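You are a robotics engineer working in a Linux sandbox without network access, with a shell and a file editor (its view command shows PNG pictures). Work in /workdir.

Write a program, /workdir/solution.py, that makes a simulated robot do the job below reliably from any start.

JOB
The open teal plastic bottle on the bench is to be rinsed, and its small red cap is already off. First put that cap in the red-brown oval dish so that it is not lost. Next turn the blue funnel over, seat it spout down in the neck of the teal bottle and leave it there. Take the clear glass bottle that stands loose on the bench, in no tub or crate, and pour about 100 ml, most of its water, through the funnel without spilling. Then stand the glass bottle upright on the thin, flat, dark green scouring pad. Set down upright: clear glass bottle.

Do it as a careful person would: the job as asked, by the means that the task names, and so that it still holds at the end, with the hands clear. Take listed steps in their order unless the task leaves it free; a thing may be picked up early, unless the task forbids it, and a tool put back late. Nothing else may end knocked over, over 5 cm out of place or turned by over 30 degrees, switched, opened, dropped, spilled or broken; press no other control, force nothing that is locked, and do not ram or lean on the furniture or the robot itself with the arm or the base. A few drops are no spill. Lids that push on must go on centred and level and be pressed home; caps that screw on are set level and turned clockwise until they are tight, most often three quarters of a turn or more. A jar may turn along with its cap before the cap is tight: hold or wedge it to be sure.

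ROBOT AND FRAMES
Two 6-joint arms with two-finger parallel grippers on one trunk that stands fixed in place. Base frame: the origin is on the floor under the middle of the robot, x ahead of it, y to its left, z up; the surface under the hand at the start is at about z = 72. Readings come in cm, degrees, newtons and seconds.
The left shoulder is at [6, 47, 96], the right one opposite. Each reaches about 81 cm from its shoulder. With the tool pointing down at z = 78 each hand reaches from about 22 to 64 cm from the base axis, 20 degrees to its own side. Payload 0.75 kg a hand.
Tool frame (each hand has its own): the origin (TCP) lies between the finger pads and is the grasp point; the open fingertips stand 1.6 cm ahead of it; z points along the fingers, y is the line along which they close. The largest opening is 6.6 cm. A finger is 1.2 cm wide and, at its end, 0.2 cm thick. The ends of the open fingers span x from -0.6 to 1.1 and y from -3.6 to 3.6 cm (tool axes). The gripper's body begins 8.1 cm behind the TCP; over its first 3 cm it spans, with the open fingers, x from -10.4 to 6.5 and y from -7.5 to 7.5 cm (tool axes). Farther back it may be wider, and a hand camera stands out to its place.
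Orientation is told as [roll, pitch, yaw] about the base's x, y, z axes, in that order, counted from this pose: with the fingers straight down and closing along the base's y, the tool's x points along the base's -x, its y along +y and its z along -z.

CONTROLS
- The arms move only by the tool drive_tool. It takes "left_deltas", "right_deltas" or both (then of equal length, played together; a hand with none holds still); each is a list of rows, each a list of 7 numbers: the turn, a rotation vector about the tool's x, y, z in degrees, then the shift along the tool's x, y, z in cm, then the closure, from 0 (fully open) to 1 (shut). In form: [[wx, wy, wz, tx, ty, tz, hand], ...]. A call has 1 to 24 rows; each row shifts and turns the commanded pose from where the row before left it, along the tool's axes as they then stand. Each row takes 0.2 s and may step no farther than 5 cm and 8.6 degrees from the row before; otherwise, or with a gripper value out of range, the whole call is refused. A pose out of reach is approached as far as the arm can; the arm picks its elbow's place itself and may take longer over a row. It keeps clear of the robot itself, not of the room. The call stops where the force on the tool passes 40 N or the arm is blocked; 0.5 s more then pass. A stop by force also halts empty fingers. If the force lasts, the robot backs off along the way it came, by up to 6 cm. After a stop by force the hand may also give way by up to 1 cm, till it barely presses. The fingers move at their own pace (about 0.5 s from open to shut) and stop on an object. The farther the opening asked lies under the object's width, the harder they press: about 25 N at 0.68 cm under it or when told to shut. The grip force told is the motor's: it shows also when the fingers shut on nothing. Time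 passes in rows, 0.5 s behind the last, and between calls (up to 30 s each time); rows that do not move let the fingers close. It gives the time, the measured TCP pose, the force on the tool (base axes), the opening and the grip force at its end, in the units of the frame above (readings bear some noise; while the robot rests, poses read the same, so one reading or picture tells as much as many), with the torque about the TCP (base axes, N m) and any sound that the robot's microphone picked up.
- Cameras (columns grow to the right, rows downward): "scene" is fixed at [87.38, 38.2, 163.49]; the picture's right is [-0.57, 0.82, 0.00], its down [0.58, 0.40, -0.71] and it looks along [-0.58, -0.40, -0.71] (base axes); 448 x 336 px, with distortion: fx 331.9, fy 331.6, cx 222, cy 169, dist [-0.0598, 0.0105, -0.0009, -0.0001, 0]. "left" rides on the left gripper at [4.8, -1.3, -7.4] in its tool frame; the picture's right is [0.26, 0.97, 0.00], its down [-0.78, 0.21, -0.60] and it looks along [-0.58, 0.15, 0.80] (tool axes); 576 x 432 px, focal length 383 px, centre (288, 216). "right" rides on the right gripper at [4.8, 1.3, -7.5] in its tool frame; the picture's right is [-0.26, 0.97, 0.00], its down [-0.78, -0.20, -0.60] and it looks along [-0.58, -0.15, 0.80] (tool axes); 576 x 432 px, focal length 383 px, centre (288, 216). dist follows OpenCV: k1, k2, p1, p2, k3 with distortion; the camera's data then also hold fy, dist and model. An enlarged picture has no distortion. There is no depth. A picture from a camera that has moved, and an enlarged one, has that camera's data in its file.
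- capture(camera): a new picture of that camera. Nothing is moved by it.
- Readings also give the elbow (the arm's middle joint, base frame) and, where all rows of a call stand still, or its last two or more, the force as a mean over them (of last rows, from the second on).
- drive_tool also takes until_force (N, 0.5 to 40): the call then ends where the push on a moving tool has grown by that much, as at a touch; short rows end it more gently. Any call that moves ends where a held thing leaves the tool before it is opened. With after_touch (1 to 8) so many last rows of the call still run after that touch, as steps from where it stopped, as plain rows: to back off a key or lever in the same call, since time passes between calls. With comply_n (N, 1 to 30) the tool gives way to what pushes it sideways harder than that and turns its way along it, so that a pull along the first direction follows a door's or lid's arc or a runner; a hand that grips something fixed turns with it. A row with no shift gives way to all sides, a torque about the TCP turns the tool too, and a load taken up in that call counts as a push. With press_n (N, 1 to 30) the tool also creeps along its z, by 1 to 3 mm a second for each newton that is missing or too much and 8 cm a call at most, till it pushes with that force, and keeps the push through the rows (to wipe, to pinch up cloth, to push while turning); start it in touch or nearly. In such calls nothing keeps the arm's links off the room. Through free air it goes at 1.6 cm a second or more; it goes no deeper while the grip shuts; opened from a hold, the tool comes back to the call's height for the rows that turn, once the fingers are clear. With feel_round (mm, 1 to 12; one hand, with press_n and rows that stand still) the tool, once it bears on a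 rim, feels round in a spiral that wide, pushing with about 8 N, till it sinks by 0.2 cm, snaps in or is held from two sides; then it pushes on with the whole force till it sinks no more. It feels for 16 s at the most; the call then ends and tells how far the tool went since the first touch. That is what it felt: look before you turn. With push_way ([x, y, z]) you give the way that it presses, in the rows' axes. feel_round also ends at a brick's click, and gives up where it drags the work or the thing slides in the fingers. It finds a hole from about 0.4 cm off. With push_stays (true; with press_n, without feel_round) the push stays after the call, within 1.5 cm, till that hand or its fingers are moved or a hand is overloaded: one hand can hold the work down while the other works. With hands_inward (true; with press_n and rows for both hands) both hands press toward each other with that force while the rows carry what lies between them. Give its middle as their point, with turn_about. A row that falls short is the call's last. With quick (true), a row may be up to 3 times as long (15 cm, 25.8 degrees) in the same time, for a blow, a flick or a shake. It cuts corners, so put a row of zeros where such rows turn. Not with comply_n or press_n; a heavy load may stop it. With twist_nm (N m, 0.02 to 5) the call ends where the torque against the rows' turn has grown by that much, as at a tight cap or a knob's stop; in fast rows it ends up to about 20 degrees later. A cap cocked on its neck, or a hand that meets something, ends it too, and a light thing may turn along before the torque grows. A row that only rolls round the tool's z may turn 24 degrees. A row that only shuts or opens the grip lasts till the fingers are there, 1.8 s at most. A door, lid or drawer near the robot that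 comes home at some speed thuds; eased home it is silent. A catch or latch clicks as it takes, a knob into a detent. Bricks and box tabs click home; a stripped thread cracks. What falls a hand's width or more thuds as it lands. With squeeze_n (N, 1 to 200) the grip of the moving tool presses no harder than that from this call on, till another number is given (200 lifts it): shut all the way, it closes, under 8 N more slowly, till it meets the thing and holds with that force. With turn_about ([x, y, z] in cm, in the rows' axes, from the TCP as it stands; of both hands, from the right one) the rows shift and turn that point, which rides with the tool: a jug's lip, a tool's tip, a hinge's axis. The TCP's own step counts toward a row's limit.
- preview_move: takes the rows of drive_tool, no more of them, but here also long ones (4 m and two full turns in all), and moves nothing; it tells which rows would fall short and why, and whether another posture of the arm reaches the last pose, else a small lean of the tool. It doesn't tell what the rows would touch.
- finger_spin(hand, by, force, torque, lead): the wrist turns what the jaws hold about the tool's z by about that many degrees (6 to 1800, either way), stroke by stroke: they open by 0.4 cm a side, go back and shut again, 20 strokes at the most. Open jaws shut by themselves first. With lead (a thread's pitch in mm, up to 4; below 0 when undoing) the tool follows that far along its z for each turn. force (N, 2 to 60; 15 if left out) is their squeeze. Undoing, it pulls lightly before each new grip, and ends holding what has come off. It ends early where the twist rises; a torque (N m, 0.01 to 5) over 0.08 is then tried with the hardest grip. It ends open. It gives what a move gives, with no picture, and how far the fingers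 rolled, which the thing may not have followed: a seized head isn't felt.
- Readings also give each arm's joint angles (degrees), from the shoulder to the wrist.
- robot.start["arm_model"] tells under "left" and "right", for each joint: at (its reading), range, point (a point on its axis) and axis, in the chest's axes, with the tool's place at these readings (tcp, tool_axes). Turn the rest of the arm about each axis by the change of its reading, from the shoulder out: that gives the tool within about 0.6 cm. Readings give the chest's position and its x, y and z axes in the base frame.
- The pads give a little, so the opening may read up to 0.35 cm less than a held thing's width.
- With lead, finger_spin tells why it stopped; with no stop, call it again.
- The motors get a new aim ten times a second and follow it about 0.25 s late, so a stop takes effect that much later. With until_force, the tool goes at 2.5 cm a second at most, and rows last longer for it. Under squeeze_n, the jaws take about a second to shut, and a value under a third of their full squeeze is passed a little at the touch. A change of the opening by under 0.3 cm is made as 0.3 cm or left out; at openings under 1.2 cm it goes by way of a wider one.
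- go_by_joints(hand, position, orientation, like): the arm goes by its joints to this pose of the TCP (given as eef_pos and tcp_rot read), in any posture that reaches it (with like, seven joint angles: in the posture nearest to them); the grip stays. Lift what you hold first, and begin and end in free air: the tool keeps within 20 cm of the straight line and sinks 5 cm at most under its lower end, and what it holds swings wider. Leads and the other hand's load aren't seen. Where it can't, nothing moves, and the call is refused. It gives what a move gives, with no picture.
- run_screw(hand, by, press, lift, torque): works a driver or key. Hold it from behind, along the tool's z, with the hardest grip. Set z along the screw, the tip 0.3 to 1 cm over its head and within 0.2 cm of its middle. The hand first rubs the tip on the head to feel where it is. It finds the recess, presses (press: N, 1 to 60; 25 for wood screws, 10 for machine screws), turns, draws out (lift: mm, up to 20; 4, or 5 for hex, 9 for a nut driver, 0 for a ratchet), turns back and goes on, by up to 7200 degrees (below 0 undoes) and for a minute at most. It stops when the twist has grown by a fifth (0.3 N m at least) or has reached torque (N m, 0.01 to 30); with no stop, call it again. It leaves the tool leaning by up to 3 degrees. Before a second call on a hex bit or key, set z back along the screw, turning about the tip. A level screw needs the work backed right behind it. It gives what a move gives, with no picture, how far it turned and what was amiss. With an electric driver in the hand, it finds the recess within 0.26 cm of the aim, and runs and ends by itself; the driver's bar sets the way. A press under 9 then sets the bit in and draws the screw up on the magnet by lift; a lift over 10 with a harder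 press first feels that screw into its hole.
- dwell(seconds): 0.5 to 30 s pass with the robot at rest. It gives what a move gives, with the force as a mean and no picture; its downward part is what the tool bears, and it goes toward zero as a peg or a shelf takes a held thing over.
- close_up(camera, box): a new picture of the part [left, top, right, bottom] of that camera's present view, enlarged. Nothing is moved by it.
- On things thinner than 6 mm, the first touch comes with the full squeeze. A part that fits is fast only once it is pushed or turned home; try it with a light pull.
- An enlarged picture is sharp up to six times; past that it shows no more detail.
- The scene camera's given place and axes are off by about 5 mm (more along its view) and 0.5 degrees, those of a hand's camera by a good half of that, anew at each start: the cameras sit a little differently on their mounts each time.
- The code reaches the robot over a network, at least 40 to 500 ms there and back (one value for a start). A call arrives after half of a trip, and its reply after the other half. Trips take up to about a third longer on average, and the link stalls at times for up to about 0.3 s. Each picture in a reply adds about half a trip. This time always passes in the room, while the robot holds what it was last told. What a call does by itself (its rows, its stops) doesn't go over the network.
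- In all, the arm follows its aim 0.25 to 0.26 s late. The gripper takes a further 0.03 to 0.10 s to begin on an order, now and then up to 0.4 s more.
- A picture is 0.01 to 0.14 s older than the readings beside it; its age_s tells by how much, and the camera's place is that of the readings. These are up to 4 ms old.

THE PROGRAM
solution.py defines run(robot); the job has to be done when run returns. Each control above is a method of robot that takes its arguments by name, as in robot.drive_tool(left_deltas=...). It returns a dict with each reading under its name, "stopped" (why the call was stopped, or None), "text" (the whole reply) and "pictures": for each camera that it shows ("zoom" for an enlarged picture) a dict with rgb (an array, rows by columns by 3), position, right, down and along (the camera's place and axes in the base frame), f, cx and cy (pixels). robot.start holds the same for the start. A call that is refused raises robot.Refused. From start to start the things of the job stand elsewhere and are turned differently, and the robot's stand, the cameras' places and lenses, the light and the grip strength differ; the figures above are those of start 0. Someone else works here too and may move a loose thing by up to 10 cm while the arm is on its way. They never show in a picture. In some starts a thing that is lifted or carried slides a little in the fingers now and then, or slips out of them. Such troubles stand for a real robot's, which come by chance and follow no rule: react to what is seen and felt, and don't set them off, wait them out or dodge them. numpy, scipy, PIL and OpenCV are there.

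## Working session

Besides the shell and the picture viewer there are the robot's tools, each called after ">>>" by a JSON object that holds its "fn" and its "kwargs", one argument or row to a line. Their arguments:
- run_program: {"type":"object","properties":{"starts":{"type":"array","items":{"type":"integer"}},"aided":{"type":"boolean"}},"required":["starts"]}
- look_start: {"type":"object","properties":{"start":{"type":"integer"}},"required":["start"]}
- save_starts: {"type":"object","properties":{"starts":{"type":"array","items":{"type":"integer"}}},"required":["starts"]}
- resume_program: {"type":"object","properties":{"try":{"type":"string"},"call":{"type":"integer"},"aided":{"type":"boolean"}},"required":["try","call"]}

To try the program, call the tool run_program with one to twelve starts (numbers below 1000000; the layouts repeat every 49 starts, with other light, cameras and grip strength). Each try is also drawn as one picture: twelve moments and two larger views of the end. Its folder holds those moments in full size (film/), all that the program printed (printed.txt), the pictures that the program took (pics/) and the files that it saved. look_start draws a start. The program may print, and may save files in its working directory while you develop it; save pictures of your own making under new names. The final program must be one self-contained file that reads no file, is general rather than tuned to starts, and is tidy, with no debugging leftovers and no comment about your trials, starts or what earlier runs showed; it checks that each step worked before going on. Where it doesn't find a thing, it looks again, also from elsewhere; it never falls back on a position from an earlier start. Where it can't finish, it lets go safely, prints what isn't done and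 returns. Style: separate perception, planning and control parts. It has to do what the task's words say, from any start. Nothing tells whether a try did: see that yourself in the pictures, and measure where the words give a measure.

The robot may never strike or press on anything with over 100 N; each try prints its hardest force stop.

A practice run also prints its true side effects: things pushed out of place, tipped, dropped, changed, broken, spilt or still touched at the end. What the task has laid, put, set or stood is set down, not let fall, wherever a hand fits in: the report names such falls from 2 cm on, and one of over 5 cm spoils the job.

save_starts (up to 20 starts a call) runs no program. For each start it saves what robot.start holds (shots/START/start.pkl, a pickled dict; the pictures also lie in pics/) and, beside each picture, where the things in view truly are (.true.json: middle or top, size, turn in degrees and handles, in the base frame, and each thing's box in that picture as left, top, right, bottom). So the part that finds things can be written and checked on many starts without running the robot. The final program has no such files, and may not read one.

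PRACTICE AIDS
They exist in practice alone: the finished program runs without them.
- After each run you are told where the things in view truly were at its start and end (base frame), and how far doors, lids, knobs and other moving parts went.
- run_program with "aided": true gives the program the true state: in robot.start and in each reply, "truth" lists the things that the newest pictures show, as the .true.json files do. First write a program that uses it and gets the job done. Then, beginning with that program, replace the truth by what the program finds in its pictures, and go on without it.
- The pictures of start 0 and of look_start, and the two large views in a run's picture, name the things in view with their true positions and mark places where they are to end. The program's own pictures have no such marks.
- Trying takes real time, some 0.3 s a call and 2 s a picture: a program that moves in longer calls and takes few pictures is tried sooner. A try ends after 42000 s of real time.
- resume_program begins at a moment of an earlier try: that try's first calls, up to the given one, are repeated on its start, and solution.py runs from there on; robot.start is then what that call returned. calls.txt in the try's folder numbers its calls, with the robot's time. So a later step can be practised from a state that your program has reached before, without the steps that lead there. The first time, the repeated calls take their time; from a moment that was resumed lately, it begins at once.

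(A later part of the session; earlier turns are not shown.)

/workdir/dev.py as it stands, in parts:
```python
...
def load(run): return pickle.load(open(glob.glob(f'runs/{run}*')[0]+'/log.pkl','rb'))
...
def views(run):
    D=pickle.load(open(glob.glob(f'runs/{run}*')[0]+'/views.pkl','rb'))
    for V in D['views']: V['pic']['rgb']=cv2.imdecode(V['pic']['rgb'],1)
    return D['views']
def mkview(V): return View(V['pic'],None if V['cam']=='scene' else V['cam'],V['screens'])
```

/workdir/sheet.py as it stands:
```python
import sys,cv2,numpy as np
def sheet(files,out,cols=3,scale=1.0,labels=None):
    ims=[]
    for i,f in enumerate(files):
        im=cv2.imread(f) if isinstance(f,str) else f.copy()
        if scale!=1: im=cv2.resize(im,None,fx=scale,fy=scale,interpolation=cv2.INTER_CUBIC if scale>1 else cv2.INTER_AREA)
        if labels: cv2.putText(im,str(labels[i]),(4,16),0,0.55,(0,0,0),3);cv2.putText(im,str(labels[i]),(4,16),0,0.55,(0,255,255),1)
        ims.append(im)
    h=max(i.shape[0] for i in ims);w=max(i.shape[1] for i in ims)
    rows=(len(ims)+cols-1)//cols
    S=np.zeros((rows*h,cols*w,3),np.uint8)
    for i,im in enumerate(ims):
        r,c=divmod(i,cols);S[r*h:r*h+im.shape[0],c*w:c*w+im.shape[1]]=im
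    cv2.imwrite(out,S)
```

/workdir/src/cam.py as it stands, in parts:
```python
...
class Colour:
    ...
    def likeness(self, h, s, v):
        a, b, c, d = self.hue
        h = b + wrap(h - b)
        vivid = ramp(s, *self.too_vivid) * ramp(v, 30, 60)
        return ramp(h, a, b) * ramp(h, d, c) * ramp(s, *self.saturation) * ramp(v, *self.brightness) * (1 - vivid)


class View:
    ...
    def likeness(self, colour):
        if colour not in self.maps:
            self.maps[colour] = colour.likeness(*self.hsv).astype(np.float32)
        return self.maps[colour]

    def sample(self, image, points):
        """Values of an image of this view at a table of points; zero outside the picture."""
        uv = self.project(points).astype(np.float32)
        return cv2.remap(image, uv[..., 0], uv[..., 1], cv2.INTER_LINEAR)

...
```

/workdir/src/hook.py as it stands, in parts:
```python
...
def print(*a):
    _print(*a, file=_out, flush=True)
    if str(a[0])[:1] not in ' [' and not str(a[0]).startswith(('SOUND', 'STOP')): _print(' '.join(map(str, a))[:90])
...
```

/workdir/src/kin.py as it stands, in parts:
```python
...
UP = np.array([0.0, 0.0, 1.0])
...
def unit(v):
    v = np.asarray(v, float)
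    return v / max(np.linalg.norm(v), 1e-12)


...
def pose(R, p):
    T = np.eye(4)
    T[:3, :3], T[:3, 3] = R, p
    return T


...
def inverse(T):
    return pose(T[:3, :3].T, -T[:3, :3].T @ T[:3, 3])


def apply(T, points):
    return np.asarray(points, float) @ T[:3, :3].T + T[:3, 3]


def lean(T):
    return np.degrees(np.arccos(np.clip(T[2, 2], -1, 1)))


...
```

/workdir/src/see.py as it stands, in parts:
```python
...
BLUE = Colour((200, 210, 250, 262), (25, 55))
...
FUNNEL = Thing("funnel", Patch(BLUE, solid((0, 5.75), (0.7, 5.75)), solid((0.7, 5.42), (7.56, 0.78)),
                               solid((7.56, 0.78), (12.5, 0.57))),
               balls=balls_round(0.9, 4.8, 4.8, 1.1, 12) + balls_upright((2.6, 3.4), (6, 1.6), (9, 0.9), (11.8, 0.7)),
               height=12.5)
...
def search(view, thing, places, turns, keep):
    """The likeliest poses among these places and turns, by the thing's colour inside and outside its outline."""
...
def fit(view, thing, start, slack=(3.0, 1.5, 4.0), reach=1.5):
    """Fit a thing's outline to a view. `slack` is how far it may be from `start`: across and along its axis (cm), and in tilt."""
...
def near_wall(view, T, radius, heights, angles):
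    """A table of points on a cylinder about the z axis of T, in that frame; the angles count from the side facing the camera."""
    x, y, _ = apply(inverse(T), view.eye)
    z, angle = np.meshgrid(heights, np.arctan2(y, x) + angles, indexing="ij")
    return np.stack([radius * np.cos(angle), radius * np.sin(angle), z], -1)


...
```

```bash
cd /workdir; grep -h "in hand funnel" runs/044*/trace.txt | cut -c1-120; sed -n '/seat_funnel/,/\] pour/p' runs/044_start288/trace.txt | cut -c1-200 | head -190
```

```text
  v23 c77 in hand funnel: height 8.92 slide 0.1 gap 1.76
  v24 c81 in hand funnel: height 9.02 slide -0.27 gap 1.76
  v22 c74 in hand funnel: height 8.85 slide 0.4 gap 1.52
  v23 c76 in hand funnel: height 9.25 slide 0.0 gap 1.52
  v29 c107 in hand funnel: height 8.62 slide 0.23 gap 1.52
  v30 c111 in hand funnel: height 8.84 slide 0.2 gap 1.52
  v21 c72 in hand funnel: height 8.93 slide 0.2 gap 1.7
  v22 c76 in hand funnel: height 9.13 slide -0.22 gap 1.55
  v25 c76 in hand funnel: height 8.68 slide 0.3 gap 1.73
  v26 c80 in hand funnel: height 8.98 slide -0.27 gap 1.7
  v31 c88 in hand funnel: height 8.70 slide -0.02 gap 1.7
  v38 c108 in hand funnel: height 8.68 slide 0.9 gap 1.67
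  v39 c109 in hand funnel: height 9.58 slide 0.0 gap 1.67
  v44 c121 in hand funnel: height 9.58 slide 0.48 gap 1.67
  v45 c125 in hand funnel: height 10.05 slide -0.47 gap 1.67
  v54 c167 in hand funnel: height 8.63 slide 0.05 gap 1.43
  v55 c171 in hand funnel: height 8.68 slide 0.1 gap 1.43
  v21 c73 in hand funnel: height 8.71 slide -0.42 gap 1.19
  v22 c77 in hand funnel: height 8.29 slide 0.1 gap 1.19
  v21 c72 in hand funnel: height 8.99 slide 0.23 gap 1.76
  v22 c76 in hand funnel: height 9.21 slide 0.13 gap 1.76
  v23 c81 in hand funnel: height 8.86 slide -2.6 gap 1.71
  v24 c85 in hand funnel: height 6.26 slide 3.45 gap 1.71
  v25 c86 in hand funnel: height 9.71 slide -3.47 gap 1.71
  v26 c90 in hand funnel: height 6.24 slide 2.35 gap 1.71
  v32 c120 in hand funnel: height 8.90 slide -2.65 gap 1.71
  v33 c124 in hand funnel: height 6.25 slide -0.27 gap 1.71
  v23 c79 in hand funnel: height 8.73 slide 0.3 gap 1.5
  v24 c83 in hand funnel: height 9.03 slide -0.35 gap 1.5
[96s c54] seat_funnel
  plan left 1.0 [  0. -11.  78.   0. 112.   0.] [45.  46.  44.5 37.3  8.5] 0.0s
  plan left None 0.1s
  plan right 6.2 [ 50.  45. 107. -12. -53.   6.] [ 7.9 46.   5.7 10.8 36.3] 1.2s
[102s c55] pick right funnel
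[102s c55] inspect right funnel
  plan right 0.9 [55. 32. 62.  1. 70. -6.] [17.2 37.3 22.7 21.  33.8] 0.1s
  v20 c57 right spot funnel: [46.92 12.02 72.19] ax [-0.   -0.02  1.  ] sup 0.92 vis 1.00 
  plan right 6.3 [ 52.  46. 104. -11. -51.   5.] [ 8.9 46.   5.7 10.7 34.8] 0.9s
[114s c58] close_in right funnel   
  v21 c60 right track funnel: [46.2  10.26 72.44] ax [0.   0.01 1.  ] sup 0.77 vis 0.41 
  v22 c62 right track funnel: [46.15 10.32 72.41] ax [0. 0. 1.] sup 0.81 vis 0.41 
  v23 c65 right track funnel: [46.15 10.46 72.33] ax [0.01 0.   1.  ] sup 0.89 vis 0.42 
  v24 c67 right track funnel: [46.13 10.37 72.19] ax [0.01 0.01 1.  ] sup 0.90 vis 0.45 
  v25 c76 in hand funnel: height 8.68 slide 0.3 gap 1.73
  plan right 2.1 [ 49.  38.  77. -95. 104. -67.] [ 8.3 46.  22.5 25.5 24.6] 0.2s
[134s c76] line_up right funnel
  plan right 2.1 [ 49.  38.  77. -95. 104. -67.] [ 8.3 46.  22.5 25.5 24.6] 0.2s
  v26 c80 in hand funnel: height 8.98 slide -0.27 gap 1.7
  plan left 7.4 [ 43.  12.  86.  42.  40. -55.] [28.4  7.7 35.2 31.5 12. ] 0.1s
  v27 c82 left track funnel: [ 52.37 -26.91 115.52] ax [-0.05  0.08 -1.  ] sup 0.66 vis 1.00 
  v27 c82 left track teal bottle: NONE
  v28 c83 scene track funnel: [ 50.63 -27.97 115.13] ax [-0.04  0.04 -1.  ] sup 0.85 vis 1.00 
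  v28 c83 scene track teal bottle: NONE
  OFFSET funnel -> teal bottle None expected [-0.14 -0.14 -7.11]
  v30 c85 scene spot teal bottle: [ 42.83 -15.31  71.9 ] ax [-0.    0.01  1.  ] sup 0.79 vis 1.00 
  v30 c85 scene spot glass bottle: [ 40.52 -28.78  71.98] ax [ 0. -0.  1.] sup 0.77 vis 0.68 
  v30 c85 scene spot oval dish: [25.21 20.73 71.76] ax [-0.01 -0.    1.  ] sup 0.68 vis 1.00 
  v30 c85 scene spot scouring pad: [ 61.52 -14.21  72.29] ax [-0.  0.  1.] sup 0.99 vis 1.00 
  plan left 1.2 [  0. -11.  78.   0. 112.   0.] [45.7 46.  44.5 37.3  8.5] 0.0s
  plan right 0.2 [ 64.  33.  84. -95. 104. -64.] [14.8 44.9 22.8 19.7 32.1] 0.1s
  v31 c88 in hand funnel: height 8.70 slide -0.02 gap 1.7
  plan left 4.3 [ 27.   6.  66.  35.  88. -58.] [36.  21.9 45.6 38.2 15. ] 0.1s
  v32 c90 left track funnel: [ 43.52 -17.79 115.95] ax [-0.05  0.04 -1.  ] sup 0.74 vis 1.00 
  v32 c90 left track teal bottle: [ 42.78 -20.88  67.51] ax [ 0.04 -0.05  1.  ] sup 0.73 vis 0.56 
  v33 c91 scene track funnel: [ 43.29 -17.27 116.27] ax [-0.05  0.05 -1.  ] sup 0.84 vis 1.00 
  v33 c91 scene track teal bottle: [ 43.22 -15.73  71.73] ax [-0.  0.  1.] sup 0.94 vis 0.60 
  OFFSET funnel -> teal bottle [ 0.38  0.88 -7.77] expected [-0.14 -0.01 -7.59]
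  v34 c95 left track funnel: [ 44.04 -17.07 111.55] ax [-0.05  0.04 -1.  ] sup 0.77 vis 1.00 
  v34 c95 left track teal bottle: [ 43.27 -15.55  69.75] ax [-0.   -0.03  1.  ] sup 0.48 vis 0.49 
  v35 c96 scene track funnel: [ 43.92 -16.22 112.24] ax [-0.04  0.05 -1.  ] sup 0.82 vis 1.00 
  v35 c96 scene track teal bottle: [ 44.06 -14.88  72.46] ax [-0.  0.  1.] sup 0.88 vis 0.69 
  OFFSET funnel -> teal bottle [-0.4  -0.13 -3.99] expected [-0.01 -0.04 -3.51]
  SINK left 0.26
  v36 c103 left track funnel: [ 43.62 -17.   107.95] ax [-0.06  0.04 -1.  ] sup 0.80 vis 1.00 
  still there True (0.85, array([-0.39, -0.16, -3.53]))
  v37 c104 left track teal bottle: NONE
  still there False (1.5,)
Trying again: the funnel's spout has not gone into the neck.
[190s c106] seat_funnel
  plan left 0.9 [  0. -11.  78.   0. 112.   0.] [45.7 44.7 44.5 37.3  8.5] 0.0s
  v38 c108 in hand funnel: height 8.68 slide 0.9 gap 1.67
  plan right 0.1 [ 64.  36.  83. -94. 104. -63.] [15.  44.8 21.2 18.4 32. ] 0.1s
[194s c108] line_up right funnel
  plan right 0.1 [ 64.  36.  83. -94. 104. -63.] [15.  44.8 21.2 18.4 32. ] 0.1s
  v39 c109 in hand funnel: height 9.58 slide 0.0 gap 1.67
  plan left 4.3 [ 27.   6.  69.  35.  85. -59.] [34.9 21.6 44.3 38.2 14.9] 0.1s
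  v40 c111 left track funnel: [ 44.42 -17.47 114.59] ax [-0.09  0.05 -0.99] sup 0.78 vis 1.00 
  v40 c111 left track teal bottle: [ 42.84 -21.29  67.43] ax [ 0.04 -0.03  1.  ] sup 0.65 vis 0.60 
  v41 c112 scene track funnel: [ 43.74 -17.18 114.75] ax [-0.08  0.09 -0.99] sup 0.84 vis 1.00 
  v41 c112 scene track teal bottle: [ 43.54 -15.41  72.  ] ax [-0.  0.  1.] sup 0.92 vis 0.66 
  OFFSET funnel -> teal bottle [-0.01 -0.08 -6.77] expected [-0.41 -0.1  -6.83]
  v42 c116 left track funnel: [ 44.42 -17.35 110.74] ax [-0.1   0.06 -0.99] sup 0.79 vis 1.00 
  v42 c116 left track teal bottle: [ 42.66 -16.01  69.71] ax [0.03 0.04 1.  ] sup 0.46 vis 0.49 
  v43 c117 scene track funnel: [ 43.94 -16.93 111.19] ax [-0.07  0.08 -0.99] sup 0.87 vis 1.00 
  v43 c117 scene track teal bottle: [ 43.28 -15.67  71.78] ax [-0.  0.  1.] sup 0.88 vis 0.71 
  OFFSET funnel -> teal bottle [ 0.22  0.45 -2.92] expected [-0.01  0.03 -3.39]
[209s c119] set_down right 
  plan left 0.9 [  0. -11.  78.   0. 112.   0.] [45.7 44.2 44.5 37.3  8.5] 0.0s
  v44 c121 in hand funnel: height 9.58 slide 0.48 gap 1.67
  plan right 11.2 [  62.   50.   73. -128.   33.  137.] [ 8.9 38.3  8.2 14.2 25.8] 0.1s
  v45 c125 in hand funnel: height 10.05 slide -0.47 gap 1.67
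STOP 127 stopped in row 9 (right hand): the force on the tool changed by as much as  ('right', [46.76, 10.75, 80.81], [8.5, 16.5, -5.9], [61.9, 64.9, 0.0, 65.8, -136.6, 39.8, 148.6])
STOP 128 stopped in row 7 (right hand): the force on the tool changed by as much as  ('right', [46.71, 10.73, 80.85], [-1.9, -3.6, 1.0], [62.0, 64.9, 0.0, 66.0, -137.2, 40.2, 149.3])
[236s c128] let_go right    
Trying again: the teal bottle has been touched.
[244s c132] seat_funnel
  plan right 2.5 [  0. -11.  78.   0. 112.   0.] [26.2 46.  44.5 37.3 24.2] 0.0s
  plan left 11.0 [ 75.  63.  63. -73.  96. 129.] [ 9.  46.   5.7  0.8 17.2] 0.5s
  plan right 6.5 [ 66.  47. 102.  33. -53. -16.] [ 5.3 46.   5.7  3.4 32. ] 0.8s
[253s c134] pick right funnel
[253s c134] inspect right funnel
  plan right 0.9 [55. 33. 61.  1. 71. -5.] [ 7.1 36.9 22.7 21.  33.4] 0.1s
  v46 c136 right spot funnel: [47.78 12.07 72.17] ax [-0.   -0.02  1.  ] sup 0.94 vis 1.00 
  plan right 7.3 [ 66.  48.  99.  33. -51. -17.] [ 5.3 46.   5.7  4.2 31.1] 0.5s
[265s c137] close_in right funnel   
  v47 c141 right track funnel: [52.99  9.1  72.51] ax [0.01 0.01 1.  ] sup 0.73 vis 0.50 
[270s c142] inspect right funnel
  plan right 2.4 [55. 37. 55.  1. 73. -5.] [ 7.9 36.  22.7 21.7 32.4] 0.1s
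  v48 c144 right spot funnel: [54.84 11.05 72.16] ax [-0.02 -0.02  1.  ] sup 0.95 vis 0.88 
  plan right None 0.0s
Trying again: there is no way to take the funnel to the teal bottle.
[274s c144] seat_funnel
  plan right 0.9 [  0. -11.  78.   0. 112.   0.] [26.2 46.  44.5 37.3 24.2] 0.0s
  plan left 4.4 [  65.   49.  105. -111.   74.  156.] [ 3.9 46.   4.3  3.3 12.3] 0.9s
  plan right None 0.0s
[280s c145] pick left funnel
[280s c145] inspect left funnel
  plan left 0.7 [ 36.  13.  94.   3.  58. -10.] [16.7 46.  22.2 25.3  9.4] 0.2s
  v49 c147 left spot scouring pad: [ 61.42 -13.72  70.61] ax [-0.02  0.02  1.  ] sup 0.85 vis 0.69 
  v49 c147 left spot funnel: [54.89 10.42 70.73] ax [ 0.01 -0.    1.  ] sup 0.93 vis 1.00 
  plan left 4.0 [ 53.  40. 124.  36. -67. -10.] [ 4.2 46.   5.7  5.9  7.6] 0.9s
[293s c148] close_in left funnel   
  v50 c150 left track funnel: [54.63 11.3  71.2 ] ax [-0.   -0.01  1.  ] sup 1.00 vis 0.33 
  v51 c153 left track funnel: [54.97 11.24 71.29] ax [ 0.   -0.02  1.  ] sup 0.97 vis 0.42 
  v52 c156 left track funnel: [55.01 11.09 71.36] ax [ 0.02 -0.02  1.  ] sup 0.98 vis 0.45 
  v53 c158 left track funnel: [54.91 10.97 71.32] ax [ 0.02 -0.01  1.  ] sup 0.90 vis 0.45 
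  v54 c167 in hand funnel: height 8.63 slide 0.05 gap 1.43
  plan left 1.2 [ 64.  43.  67.  34. -36. 147.] [15.8 24.2 22.7 20.7 11.4] 0.1s
[312s c167] line_up left funnel
  plan left 1.2 [ 64.  43.  67.  34. -36. 147.] [15.8 24.2 22.7 20.7 11.4] 0.1s
  v55 c171 in hand funnel: height 8.68 slide 0.1 gap 1.43
  plan right 0.5 [ 43. -18.  89.   1.  84.  -2.] [22.5 10.5 44.5 35.2 38.2] 0.1s
  v56 c173 right track funnel: [ 43.1  -13.74 116.5 ] ax [-0.02  0.03 -1.  ] sup 0.81 vis 1.00 
  v56 c173 right track teal bottle: [ 44.06 -13.58  72.59] ax [-0.03 -0.03  1.  ] sup 0.97 vis 0.48 
  v57 c174 scene track funnel: [ 42.95 -14.63 115.85] ax [-0.03  0.01 -1.  ] sup 0.84 vis 1.00 
  v57 c174 scene track teal bottle: [ 43.65 -15.22  72.12] ax [-0.  0.  1.] sup 0.92 vis 0.66 
  OFFSET funnel -> teal bottle [ 0.48 -1.2  -7.25] expected [-0.03 -0.11 -6.85]
  v58 c177 right track funnel: [ 43.67 -15.   112.73] ax [-0.02  0.04 -1.  ] sup 0.75 vis 1.00 
  v58 c177 right track teal bottle: [ 44.26 -13.52  72.17] ax [-0.02 -0.03  1.  ] sup 1.00 vis 0.50 
  v59 c178 scene track funnel: [ 43.29 -16.02 112.01] ax [-0.02  0.   -1.  ] sup 0.79 vis 1.00 
  v59 c178 scene track teal bottle: [ 43.33 -15.56  71.84] ax [-0.  0.  1.] sup 0.85 vis 0.74 
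  OFFSET funnel -> teal bottle [ 0.04  0.16 -3.41] expected [ 0.02  0.03 -3.37]
  plan right 2.2 [  4.  16.  70.  40. 100. -96.] [13.3  9.8 36.  36.1 16.1] 0.1s
  v60 c180 right track funnel: [ 43.86 -15.03 112.47] ax [-0.02  0.02 -1.  ] sup 0.87 vis 1.00 
  v60 c180 right track teal bottle: [ 42.06 -15.01  71.85] ax [0.07 0.05 1.  ] sup 0.76 vis 0.35 
  v61 c181 scene track funnel: [ 42.95 -16.37 111.78] ax [-0.03 -0.01 -1.  ] sup 0.81 vis 1.00 
  v61 c181 scene track teal bottle: [ 43.35 -15.55  71.86] ax [-0.  0.  1.] sup 0.86 vis 0.73 
  v58 c177 right track funnel: [ 43.67 -15.   112.73] ax [-0.02  0.04 -1.  ] sup 0.75 vis 1.00 
  v58 c177 right track teal bottle: [ 44.33 -13.53  72.13] ax [-0.03 -0.03  1.  ] sup 1.00 vis 0.50 
  v59 c178 scene track funnel: [ 43.29 -16.02 112.01] ax [-0.02  0.   -1.  ] sup 0.79 vis 1.00 
  v59 c178 scene track teal bottle: [ 43.34 -15.56  71.84] ax [-0.  0.  1.] sup 0.85 vis 0.74 
  OFFSET funnel -> teal bottle [ 0.2   0.36 -3.35] expected [ 0.04  0.16 -3.41]
  plan right 1.2 [ 42. -19.  90.   2.  84.  -3.] [22.4 11.2 44.4 35.1 38. ] 0.0s
  v62 c183 right track funnel: [ 43.64 -15.05 112.71] ax [-0.02  0.03 -1.  ] sup 0.77 vis 1.00 
  v62 c183 right track teal bottle: [ 44.39 -13.47  72.08] ax [-0.03 -0.03  1.  ] sup 1.00 vis 0.48 
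  v63 c184 scene track funnel: [ 43.04 -16.3  111.83] ax [-0.02 -0.   -1.  ] sup 0.81 vis 1.00 
  v63 c184 scene track teal bottle: [ 43.94 -14.98  72.37] ax [-0.  0.  1.] sup 0.86 vis 0.72 
  v60 c180 right track funnel: [ 43.86 -15.03 112.47] ax [-0.02  0.02 -1.  ] sup 0.87 vis 1.00 
  v60 c180 right track teal bottle: [ 42.63 -13.99  71.66] ax [0.03 0.02 1.  ] sup 0.75 vis 0.33 
  v61 c181 scene track funnel: [ 42.95 -16.37 111.78] ax [-0.03 -0.01 -1.  ] sup 0.81 vis 1.00 
  v61 c181 scene track teal bottle: [ 43.35 -15.54  71.85] ax [-0.  0.  1.] sup 0.86 vis 0.73 
  v58 c177 right track funnel: [ 43.67 -15.   112.73] ax [-0.02  0.04 -1.  ] sup 0.75 vis 1.00 
  v58 c177 right track teal bottle: [ 44.31 -13.6   72.15] ax [-0.03 -0.02  1.  ] sup 1.00 vis 0.48 
  v59 c178 scene track funnel: [ 43.29 -16.02 112.01] ax [-0.02  0.   -1.  ] sup 0.79 vis 1.00 
  v59 c178 scene track teal bottle: [ 43.33 -15.58  71.83] ax [-0.  0.  1.] sup 0.86 vis 0.73 
  OFFSET funnel -> teal bottle [ 0.04  0.31 -3.41] expected [ 0.2   0.36 -3.35]
  SINK left 0.20
  v64 c194 right track funnel: [ 43.72 -14.68 109.82] ax [-0.03  0.03 -1.  ] sup 0.75 vis 1.00 
  still there True (0.85, array([ 0.13,  0.36, -3.01]))
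  v65 c195 right track teal bottle: [ 44.25 -13.54  72.02] ax [-0.02 -0.02  1.  ] sup 0.87 vis 0.50 
  still there True (1.5,)
[356s c195] let_go left         
  plan left 3.0 [  0. -11.  78.   0. 112.   0.] [45.7 46.  44.5 37.3  8.5] 0.0s
  v66 c204 right track funnel: [ 43.09 -14.03 105.75] ax [ 0.05 -0.05 -1.  ] sup 0.77 vis 1.00 
  v66 c204 right track teal bottle: [ 43.82 -13.89  72.5 ] ax [-0.02 -0.01  1.  ] sup 0.89 vis 0.48 
  v67 c205 scene track funnel: [ 42.97 -15.09 105.17] ax [ 0.04 -0.07 -1.  ] sup 0.79 vis 1.00 
  v67 c205 scene track teal bottle: [ 44.35 -14.56  72.71] ax [-0.  0.  1.] sup 0.73 vis 0.84 
  OFFSET funnel -> teal bottle [-0.15  0.53  3.62] expected [-0.    0.    3.75]
[391s c205] pour
```

```bash
cd /workdir && cat multi.py; python multi.py 4 0.7 plain 044_start292:23,24,32,33 044_start288:25,26,38,44 044_start288:32,34,37,42
```

```text
# usage: multi.py cols scale plain|fit RUN:ids RUN:ids ...
from dev import *
ims=[];labs=[]
for a in sys.argv[4:]:
    run,ids=a.split(':'); Vs=views(run)
    for i in map(int,ids.split(',')):
        V=Vs[i]; ims.append(overlay(mkview(V),[] if sys.argv[3]=='plain' else [(BYNAME[n],T if T is not None else E) for _,n,T,_,E in V['seen'] if (T is not None or E is not None and sys.argv[3]=='exp') and n in BYNAME],shade=False)); labs.append(f"{run[-3:]} {i} {V['cam']}")
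sheet(ims,'tmp/a.png',int(sys.argv[1]),float(sys.argv[2]),labs)
```

View /workdir/tmp/a.png

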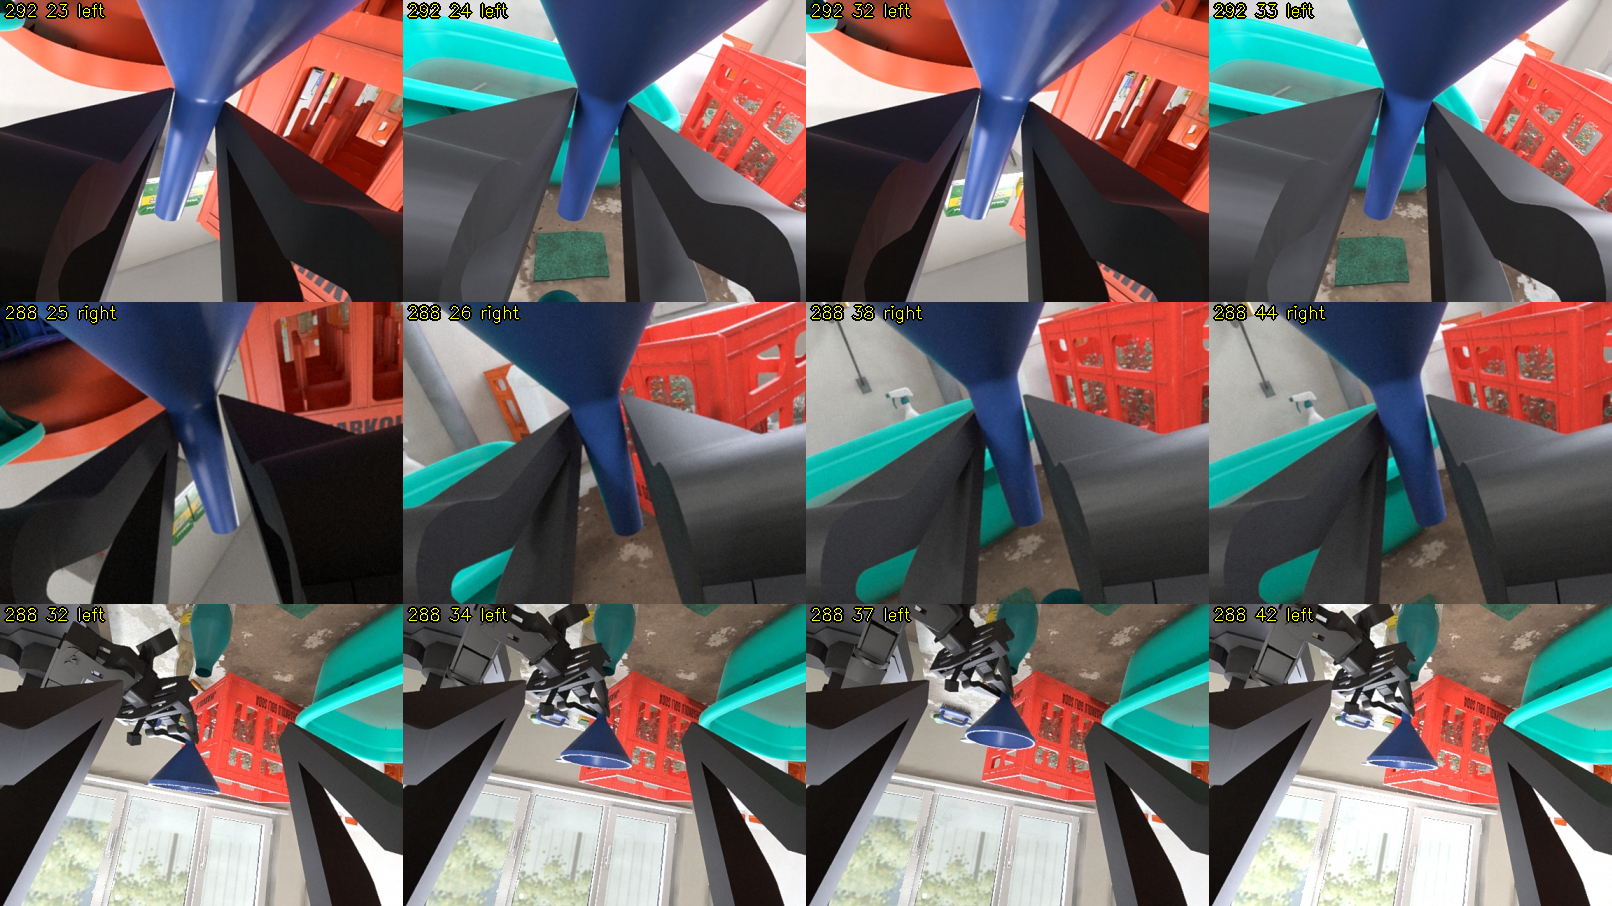

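```bash
cd /workdir && python - <<'E'
import glob,re,numpy as np
for f in sorted(glob.glob('runs/04[1-4]*/trace.txt')):
    on=False; out=[]
    for l in open(f):
        if 'line_up' in l and 'funnel' in l: on=True; out.append('||')
        elif on and l.startswith('['): on=False
        elif on and l.startswith('  plan') and 'None' not in l: out.append(l.split()[1][0]+l.split()[2])
        elif on and 'SINK' in l: out.append('S')
        elif on and 'track teal' in l and 'scene' not in l:
            v=l.split()[0]
            if v in out: continue
            out.append(v); out.append('NONE' if 'NONE' in l else '%s/%s'%re.search(r'sup (\S+) vis (\S+)',l).groups())
    print(f[5:17],*[o for o in out if o[0]!='v'])
E
cat dev.py; cat t_slide.py
```

```text
041_start101 || l1.2 r0.5 0.90/0.63 0.90/0.63 0.80/0.64
041_start102 || l1.1 r0.5 0.91/0.55 0.93/0.56 0.93/0.54 0.82/0.56
041_start109 || l1.4 r3.0 1.00/0.37 1.00/0.37 0.86/0.37
041_start127 || l1.2 r0.5 0.90/0.56 0.91/0.54 0.92/0.53 r3.3 1.00/0.31 r1.2 0.85/0.63 0.84/0.60 || l0.0 r0.6 0.89/0.76 0.88/0.74 0.92/0.72 r4.5 0.98/0.44 r6.4 1.00/0.33 r1.0 0.74/0.84 || l0.4 r0.7 0.86/0.72 r0.6 l0.0 r1.9 0.97/0.45 r1.0 l0.0 r2.1 1.00/0.31 r1.1 l0.0 r3.0 0.88/0.36 r1.0 l0.0 r3.3 0.77/0.85 r0.5 l0.0 r4.1 0.86/0.62
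041_start138 || r1.5 l2.9 1.00/0.37 1.00/0.37 0.92/0.38
041_start59/ || r1.7 l2.9 1.00/0.26 1.00/0.26 0.89/0.27 0.57/0.28
041_start60/ || l1.3 r3.2 1.00/0.27 1.00/0.26 0.92/0.27
041_start94/ || l1.1 r1.7 1.00/0.28 1.00/0.29 0.90/0.31
042_start215 || l1.1 r0.6 0.98/0.52 1.00/0.52 1.00/0.52 r1.5 0.98/0.43 r1.3 1.00/0.53 S 0.96/0.54
042_start216 || l1.5 r0.6 0.98/0.43 0.98/0.43 0.98/0.43 S 0.93/0.44
042_start217 || l1.2 r0.5 1.00/0.50 0.97/0.51 S 0.94/0.51
042_start218 || l1.2 r0.6 1.00/0.47 1.00/0.47 1.00/0.47 S 0.90/0.46
042_start220 || l1.3 r0.6 1.00/0.52 1.00/0.52 r1.3 0.94/0.42 r1.3 1.00/0.54 S 0.93/0.54
042_start221 || l1.1 r0.5 1.00/0.42 1.00/0.42 S 0.94/0.42
042_start222 || l2.5 r1.0 0.92/0.52 0.94/0.51 0.95/0.51 S 0.79/0.50
042_start223 || l1.2 r0.6 0.98/0.46 0.97/0.47 S 0.92/0.48
042_start224 || l1.3 r1.8 1.00/0.37 1.02/0.37 1.00/0.38 S 0.92/0.39
042_start225 || l1.2 r0.5 0.85/0.69 0.86/0.66 0.86/0.64 r3.1 0.92/0.53 r0.9 0.79/0.79 S 0.77/0.77
042_start226 || l1.1 r0.5 0.98/0.46 1.00/0.47 1.00/0.47 r3.3 0.95/0.16 r1.3 0.98/0.48 S 0.93/0.48
042_start230
043_start276 || l1.6 r0.6 0.97/0.58 0.95/0.58 0.99/0.57 0.93/0.59 0.89/0.58 0.86/0.57 0.79/0.59 || l2.4 r0.6 0.87/0.61 0.84/0.58 || l0.2 r0.6 0.84/0.67 0.79/0.66 0.80/0.67 0.74/0.68 0.71/0.66 0.70/0.64 0.62/0.63 || l1.9 r0.5 0.76/0.72 0.73/0.71 NONE || l0.3 r0.6 NONE r0.6 l0.1 r1.9 NONE r0.9 l0.1 r2.0 NONE r0.6 l0.1 r2.9 NONE r0.7 l0.1 r3.6 NONE r1.6 l0.1 r4.2 NONE
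043_start277 || l1.3 r0.5 1.00/0.50 1.00/0.50 S 0.94/0.50
043_start278 || l1.3 r0.5 1.00/0.41 1.00/0.41 1.00/0.40 S 0.92/0.41
043_start279 || l1.8 r0.4 0.98/0.48 1.02/0.48 1.00/0.48 S 0.95/0.48
043_start280 || l1.1 r0.5 1.00/0.46 1.00/0.45 S 0.93/0.46
043_start281 || l1.4 r0.4 0.98/0.42 1.00/0.43 1.00/0.42 S 0.86/0.44
043_start282 || l2.1 r0.9 0.98/0.47 0.98/0.46 S 0.85/0.44
043_start283 || l1.3 r0.5 0.98/0.44 0.98/0.44 1.00/0.44 S 0.93/0.44
043_start284 || l1.2 r0.6 1.00/0.39 0.98/0.40 S 0.90/0.40
043_start286 || l1.7 r0.6 0.93/0.48 0.95/0.48 S 0.88/0.47
043_start287 || l1.3 r0.6 0.98/0.41 1.00/0.41 S 0.90/0.41
043_start288 || r1.6 l1.9 0.98/0.33 0.95/0.33 S 0.88/0.33
044_start276 || l1.5 r0.6 0.97/0.58 0.97/0.58 0.97/0.59 S 0.93/0.59
044_start285 || r1.2 l5.3 1.00/0.31 1.00/0.31 1.00/0.30 S 0.90/0.30
044_start286 || l1.7 r0.6 0.93/0.48 0.95/0.48 S 0.88/0.48
044_start288 || r2.1 l7.4 NONE l1.2 r0.2 l4.3 0.73/0.56 0.48/0.49 S NONE || r0.1 l4.3 0.65/0.60 0.46/0.49 || l1.2 r0.5 0.97/0.48 1.00/0.50 r2.2 0.76/0.35 r1.2 1.00/0.48 S 0.87/0.50
044_start289 || l1.2 r1.6 1.00/0.27 1.00/0.28 S 0.89/0.28
044_start291 || l1.2 r0.6 0.98/0.44 0.98/0.43 S 0.91/0.43
044_start292 || l1.5 || l1.5 r0.5 0.97/0.47 0.97/0.46 0.98/0.46 S 0.73/0.44
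044_start293 || l1.1 r0.5 0.98/0.39 1.00/0.37 1.00/0.37 S 0.94/0.39
import pickle,json,sys,glob,os
for _f in ('kin','cam','see','water','plan','ways','arm'): exec(open(f'/workdir/src/{_f}.py').read())
from sheet import sheet
np.set_printoptions(precision=2,suppress=True,linewidth=170)
def rectify(v,base,z0,z1,half,ppc=40,axis=UP,grid=True):
    base=np.array(base,float); side=unit(np.cross(base-v.eye,axis))
    zs=np.arange(z1,z0,-1/ppc); ys=np.arange(-half,half,1/ppc)
    G=base+zs[:,None,None]*axis+ys[None,:,None]*side
    uv=v.project(G).astype(np.float32)
    im=cv2.remap(np.ascontiguousarray(v.rgb[...,::-1]),uv[...,0],uv[...,1],cv2.INTER_CUBIC)
    if grid:
        for z in range(int(np.ceil(z0)),int(z1)+1):
            r=int(round((z1-z)*ppc)); cv2.putText(im,str(z),(0,r+4),0,.4,(255,255,0),1)
            for y in range(-int(half),int(half)+1): cv2.circle(im,(int(round((y+half)*ppc)),r),1,(0,0,255) if y==0 else (255,255,0),-1)
    return im
def logview(l):
    return View(l['pic'],screens=[apply(l['T'],b) for b in finger_bodies(l['gap'])] if l['cam']!='scene' else ())
def overlay(v,items,scale=1,shade=True):
    im=np.ascontiguousarray(v.rgb[...,::-1]).copy()
    if shade:
        e=cv2.morphologyEx(v.open,cv2.MORPH_GRADIENT,np.ones((2,2),np.uint8))>0; im[e]=(255,0,255)
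    im=cv2.resize(im,None,fx=scale,fy=scale,interpolation=cv2.INTER_CUBIC)
    for thing,T in items:
        for p in [thing.patch]:
            for u in v.project(p.outline(T,v.eye,120)[0]):
                u=(u+0.5)*scale-0.5
                if abs(u).max()<5000: cv2.circle(im,(int(round(u[0]*16)),int(round(u[1]*16))),12,(0,255,255),-1,cv2.LINE_AA,4)
    return im
def load(run): return pickle.load(open(glob.glob(f'runs/{run}*')[0]+'/log.pkl','rb'))
def runpic(run,name):
    d=glob.glob(f'runs/{run}*')[0]; p=json.load(open(f'{d}/pics/{name}.json')); p['rgb']=cv2.imread(f'{d}/pics/{name}.png')[...,::-1]; return p
BYNAME={t.name:t for t in list(globals().values()) if isinstance(t,Thing)}
def views(run):
    D=pickle.load(open(glob.glob(f'runs/{run}*')[0]+'/views.pkl','rb'))
    for V in D['views']: V['pic']['rgb']=cv2.imdecode(V['pic']['rgb'],1)
    return D['views']
def mkview(V): return View(V['pic'],None if V['cam']=='scene' else V['cam'],V['screens'])
from dev import *
for run in sorted(glob.glob('runs/04[123]*')):
    D=pickle.load(open(run+'/views.pkl','rb'))['views']
    E=[V for V in D if V['cam']!='scene' and V['gap']>6.3 and len(V['seen'])==1 and V['seen'][0][:2]==('track','funnel') and V['seen'][0][2] is not None and V['seen'][0][2][2,2]>0.9]
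    out=[]
    for V in E[-3:]:
        V['pic']['rgb']=cv2.imdecode(V['pic']['rgb'],1); v=mkview(V); s=slide_seen(v,FUNNEL,V['seen'][0][2]); out.append('None' if s is None else '%.2f'%s)
    print(run[5:].replace('start',''),*out,end=' | ')
```

```bash
cd /workdir && cat src/cam.py; cat > t_slide2.py <<'E'
from dev import *
def tipslide(view,T):
    slides=np.arange(5.0,-3.0,-0.025)
    wall=near_wall(view,T,0.57,12.5-slides,np.zeros(1))
    side=unit(np.cross(UP,wall[0,0]))
    P=apply(T,wall+np.linspace(-1.2,1.2,25)[:,None]*side)
    L=view.sample(view.likeness(BLUE),P)
    prof=np.sort(L,1)[:,-5:].mean(1)
    total=np.cumsum(prof); inside,outside=(total[12:-24]-total[:-36])/12,(total[36:]-total[12:-24])/24
    e=inside-outside
    return slides[12+e.argmax()],e.max(),P,L
ims=[];labs=[]
for run in sorted(glob.glob('runs/04[4-9]*')):
    D=pickle.load(open(run+'/views.pkl','rb'))['views']; out=[]; H=None
    for i,V in enumerate(D):
        if V['seen'] and V['seen'][0][:2]==('hand','funnel'):
            V['pic']['rgb']=cv2.imdecode(V['pic']['rgb'],1); v=mkview(V); T=V['seen'][0][4]
            h=inverse(V['hold'])[2,3]; T=T@pose(np.eye(3),(h-8.7)*UP)
            s,e,P,L=tipslide(v,T)
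            f=max((fit(v,FUNNEL,T@pose(np.eye(3),-k*UP),(0.6,1.0,8.0),0.6) for k in (-1,0,1,2,3)),key=lambda a:a.support)
            out.append(f'{8.7+s:.2f}({e:.2f}) fit {inverse(f.T)[2]@np.r_[V["T"][:3,3],1]:.2f}({f.support:.2f} {lean(inverse(T)@f.T):.0f})')
            ims.append(np.hstack([np.uint8(v.sample(v.smooth,P))[...,::-1],np.uint8(255*L)[...,None].repeat(3,2)]).repeat(2,1)); labs.append(f'{run[-3:]} {i}')
    print(run[5:],*out)
sheet(ims,'tmp/a.png',14,1.0,labs)
E
python t_slide2.py
```

```text
# ========================================================================================================================
# Perception
# ========================================================================================================================

BENCH, BENCH_EDGE = 72.0, 20.0  # the height of its top, and how far ahead it begins


def ramp(x, a, b):
    return np.clip((x - a) / (b - a), 0.0, 1.0)


class Colour:
    """A range of hue (degrees), saturation and brightness (0 to 255), with soft borders."""

    def __init__(self, hue, saturation, brightness=(12, 25), too_vivid=(300, 301)):
        self.hue, self.saturation, self.brightness, self.too_vivid = hue, saturation, brightness, too_vivid

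    def likeness(self, h, s, v):
        a, b, c, d = self.hue
        h = b + wrap(h - b)
        vivid = ramp(s, *self.too_vivid) * ramp(v, 30, 60)
        return ramp(h, a, b) * ramp(h, d, c) * ramp(s, *self.saturation) * ramp(v, *self.brightness) * (1 - vivid)


class View:
    """A picture with its camera; `frame` takes camera axes (right, down, along) to the base frame."""

    def __init__(self, picture, hand=None, screens=()):
        self.rgb = np.ascontiguousarray(picture["rgb"], np.uint8)
        axes = np.array([picture["right"], picture["down"], picture["along"]], float).T
        self.frame = pose(Rotation.from_matrix(axes).as_matrix(), picture["position"])
        self.eye = self.frame[:3, 3]
        self.f = float(picture["f"])
        self.K = np.array([[self.f, 0, picture["cx"]], [0, picture.get("fy", self.f), picture["cy"]], [0, 0, 1]], float)
        self.dist = np.array(picture.get("dist", np.zeros(5)), float)
        self.height, self.width = self.rgb.shape[:2]
        self.hand = hand
        self.smooth = cv2.GaussianBlur(self.rgb.astype(np.float32), (0, 0), 0.7)
        h, s, v = np.moveaxis(cv2.cvtColor(self.smooth, cv2.COLOR_RGB2HSV), -1, 0)
        self.hsv = h, 255 * s, v
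        self.maps = {}
        self.open = np.ones((self.height, self.width), np.float32)
        for points in screens:
            self.screen(points)

    def project(self, points):
        """Pixels of points; those behind or far beside the camera land far outside the picture."""
        p = apply(inverse(self.frame), points)
        depth = np.maximum(p[..., 2], 1e-3)
        x, y = p[..., 0] / depth, p[..., 1] / depth
        shrink = np.minimum(1.0, 20.0 / np.maximum(np.hypot(x, y), 1e-9))
        x, y = x * shrink, y * shrink
        if self.dist.any():
            k1, k2, p1, p2, _ = self.dist
            r2 = np.minimum(x * x + y * y, 1.5)
            gain = 1 + k1 * r2 + k2 * r2 * r2
            x, y = x * gain + 2 * p1 * x * y + p2 * (r2 + 2 * x * x), y * gain + p1 * (r2 + 2 * y * y) + 2 * p2 * x * y
        return np.stack([self.K[0, 0] * x + self.K[0, 2] - 0.5, self.K[1, 1] * y + self.K[1, 2] - 0.5], -1)

    def screen(self, points, margin=3):
        """Mark the part of the picture that a convex body hides."""
        hull = cv2.convexHull(np.round(self.project(points)).astype(np.int32))
        cv2.fillConvexPoly(self.open, hull, 0.0)
        cv2.polylines(self.open, [hull], True, 0.0, 2 * margin + 1)

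    def likeness(self, colour):
        if colour not in self.maps:
            self.maps[colour] = colour.likeness(*self.hsv).astype(np.float32)
        return self.maps[colour]

    def sample(self, image, points):
        """Values of an image of this view at a table of points; zero outside the picture."""
        uv = self.project(points).astype(np.float32)
        return cv2.remap(image, uv[..., 0], uv[..., 1], cv2.INTER_LINEAR)

    def shows(self, points):
        return self.sample(self.open, np.reshape(points, (-1, 1, 3))).reshape(np.shape(points)[:-1]) > 0.99
044_start276 9.25(0.95) fit 9.19(0.71 2) 9.00(0.95) fit 9.00(0.62 2)
044_start285 8.35(0.90) fit 8.87(0.83 1) 8.35(0.91) fit 8.91(0.75 2) 8.75(0.94) fit 8.72(0.92 2) 8.60(0.78) fit 8.65(0.87 1)
044_start286 8.90(0.96) fit 8.87(0.75 3) 8.50(0.96) fit 8.76(0.73 2)
044_start288 8.72(0.96) fit 8.79(0.88 3) 8.67(0.96) fit 7.70(0.00 0) 8.72(0.96) fit 9.02(1.00 1) 9.45(0.97) fit 9.71(1.00 1) 9.47(0.97) fit 9.74(0.92 2) 9.55(0.96) fit 9.95(1.00 2) 9.22(0.96) fit 9.61(1.08 1) 8.65(0.94) fit 8.52(1.00 1) 8.45(0.96) fit 8.62(0.73 1)
044_start289 7.60(0.84) fit 8.46(0.00 2) 7.47(0.97) fit 8.44(0.73 2)
044_start291 9.15(0.97) fit 9.02(0.94 1) 9.10(0.96) fit 9.17(0.87 1)
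044_start292 9.15(0.95) fit 9.25(0.82 1) 8.95(0.95) fit 9.01(0.85 1) 8.97(0.95) fit 9.02(0.92 2) 9.15(0.95) fit 9.14(0.71 0) 9.20(0.96) fit 9.24(0.75 0) 9.02(0.95) fit 9.10(1.00 2)
044_start293 8.20(0.92) fit 8.88(1.00 5) 8.20(0.96) fit 8.53(1.00 4)
```

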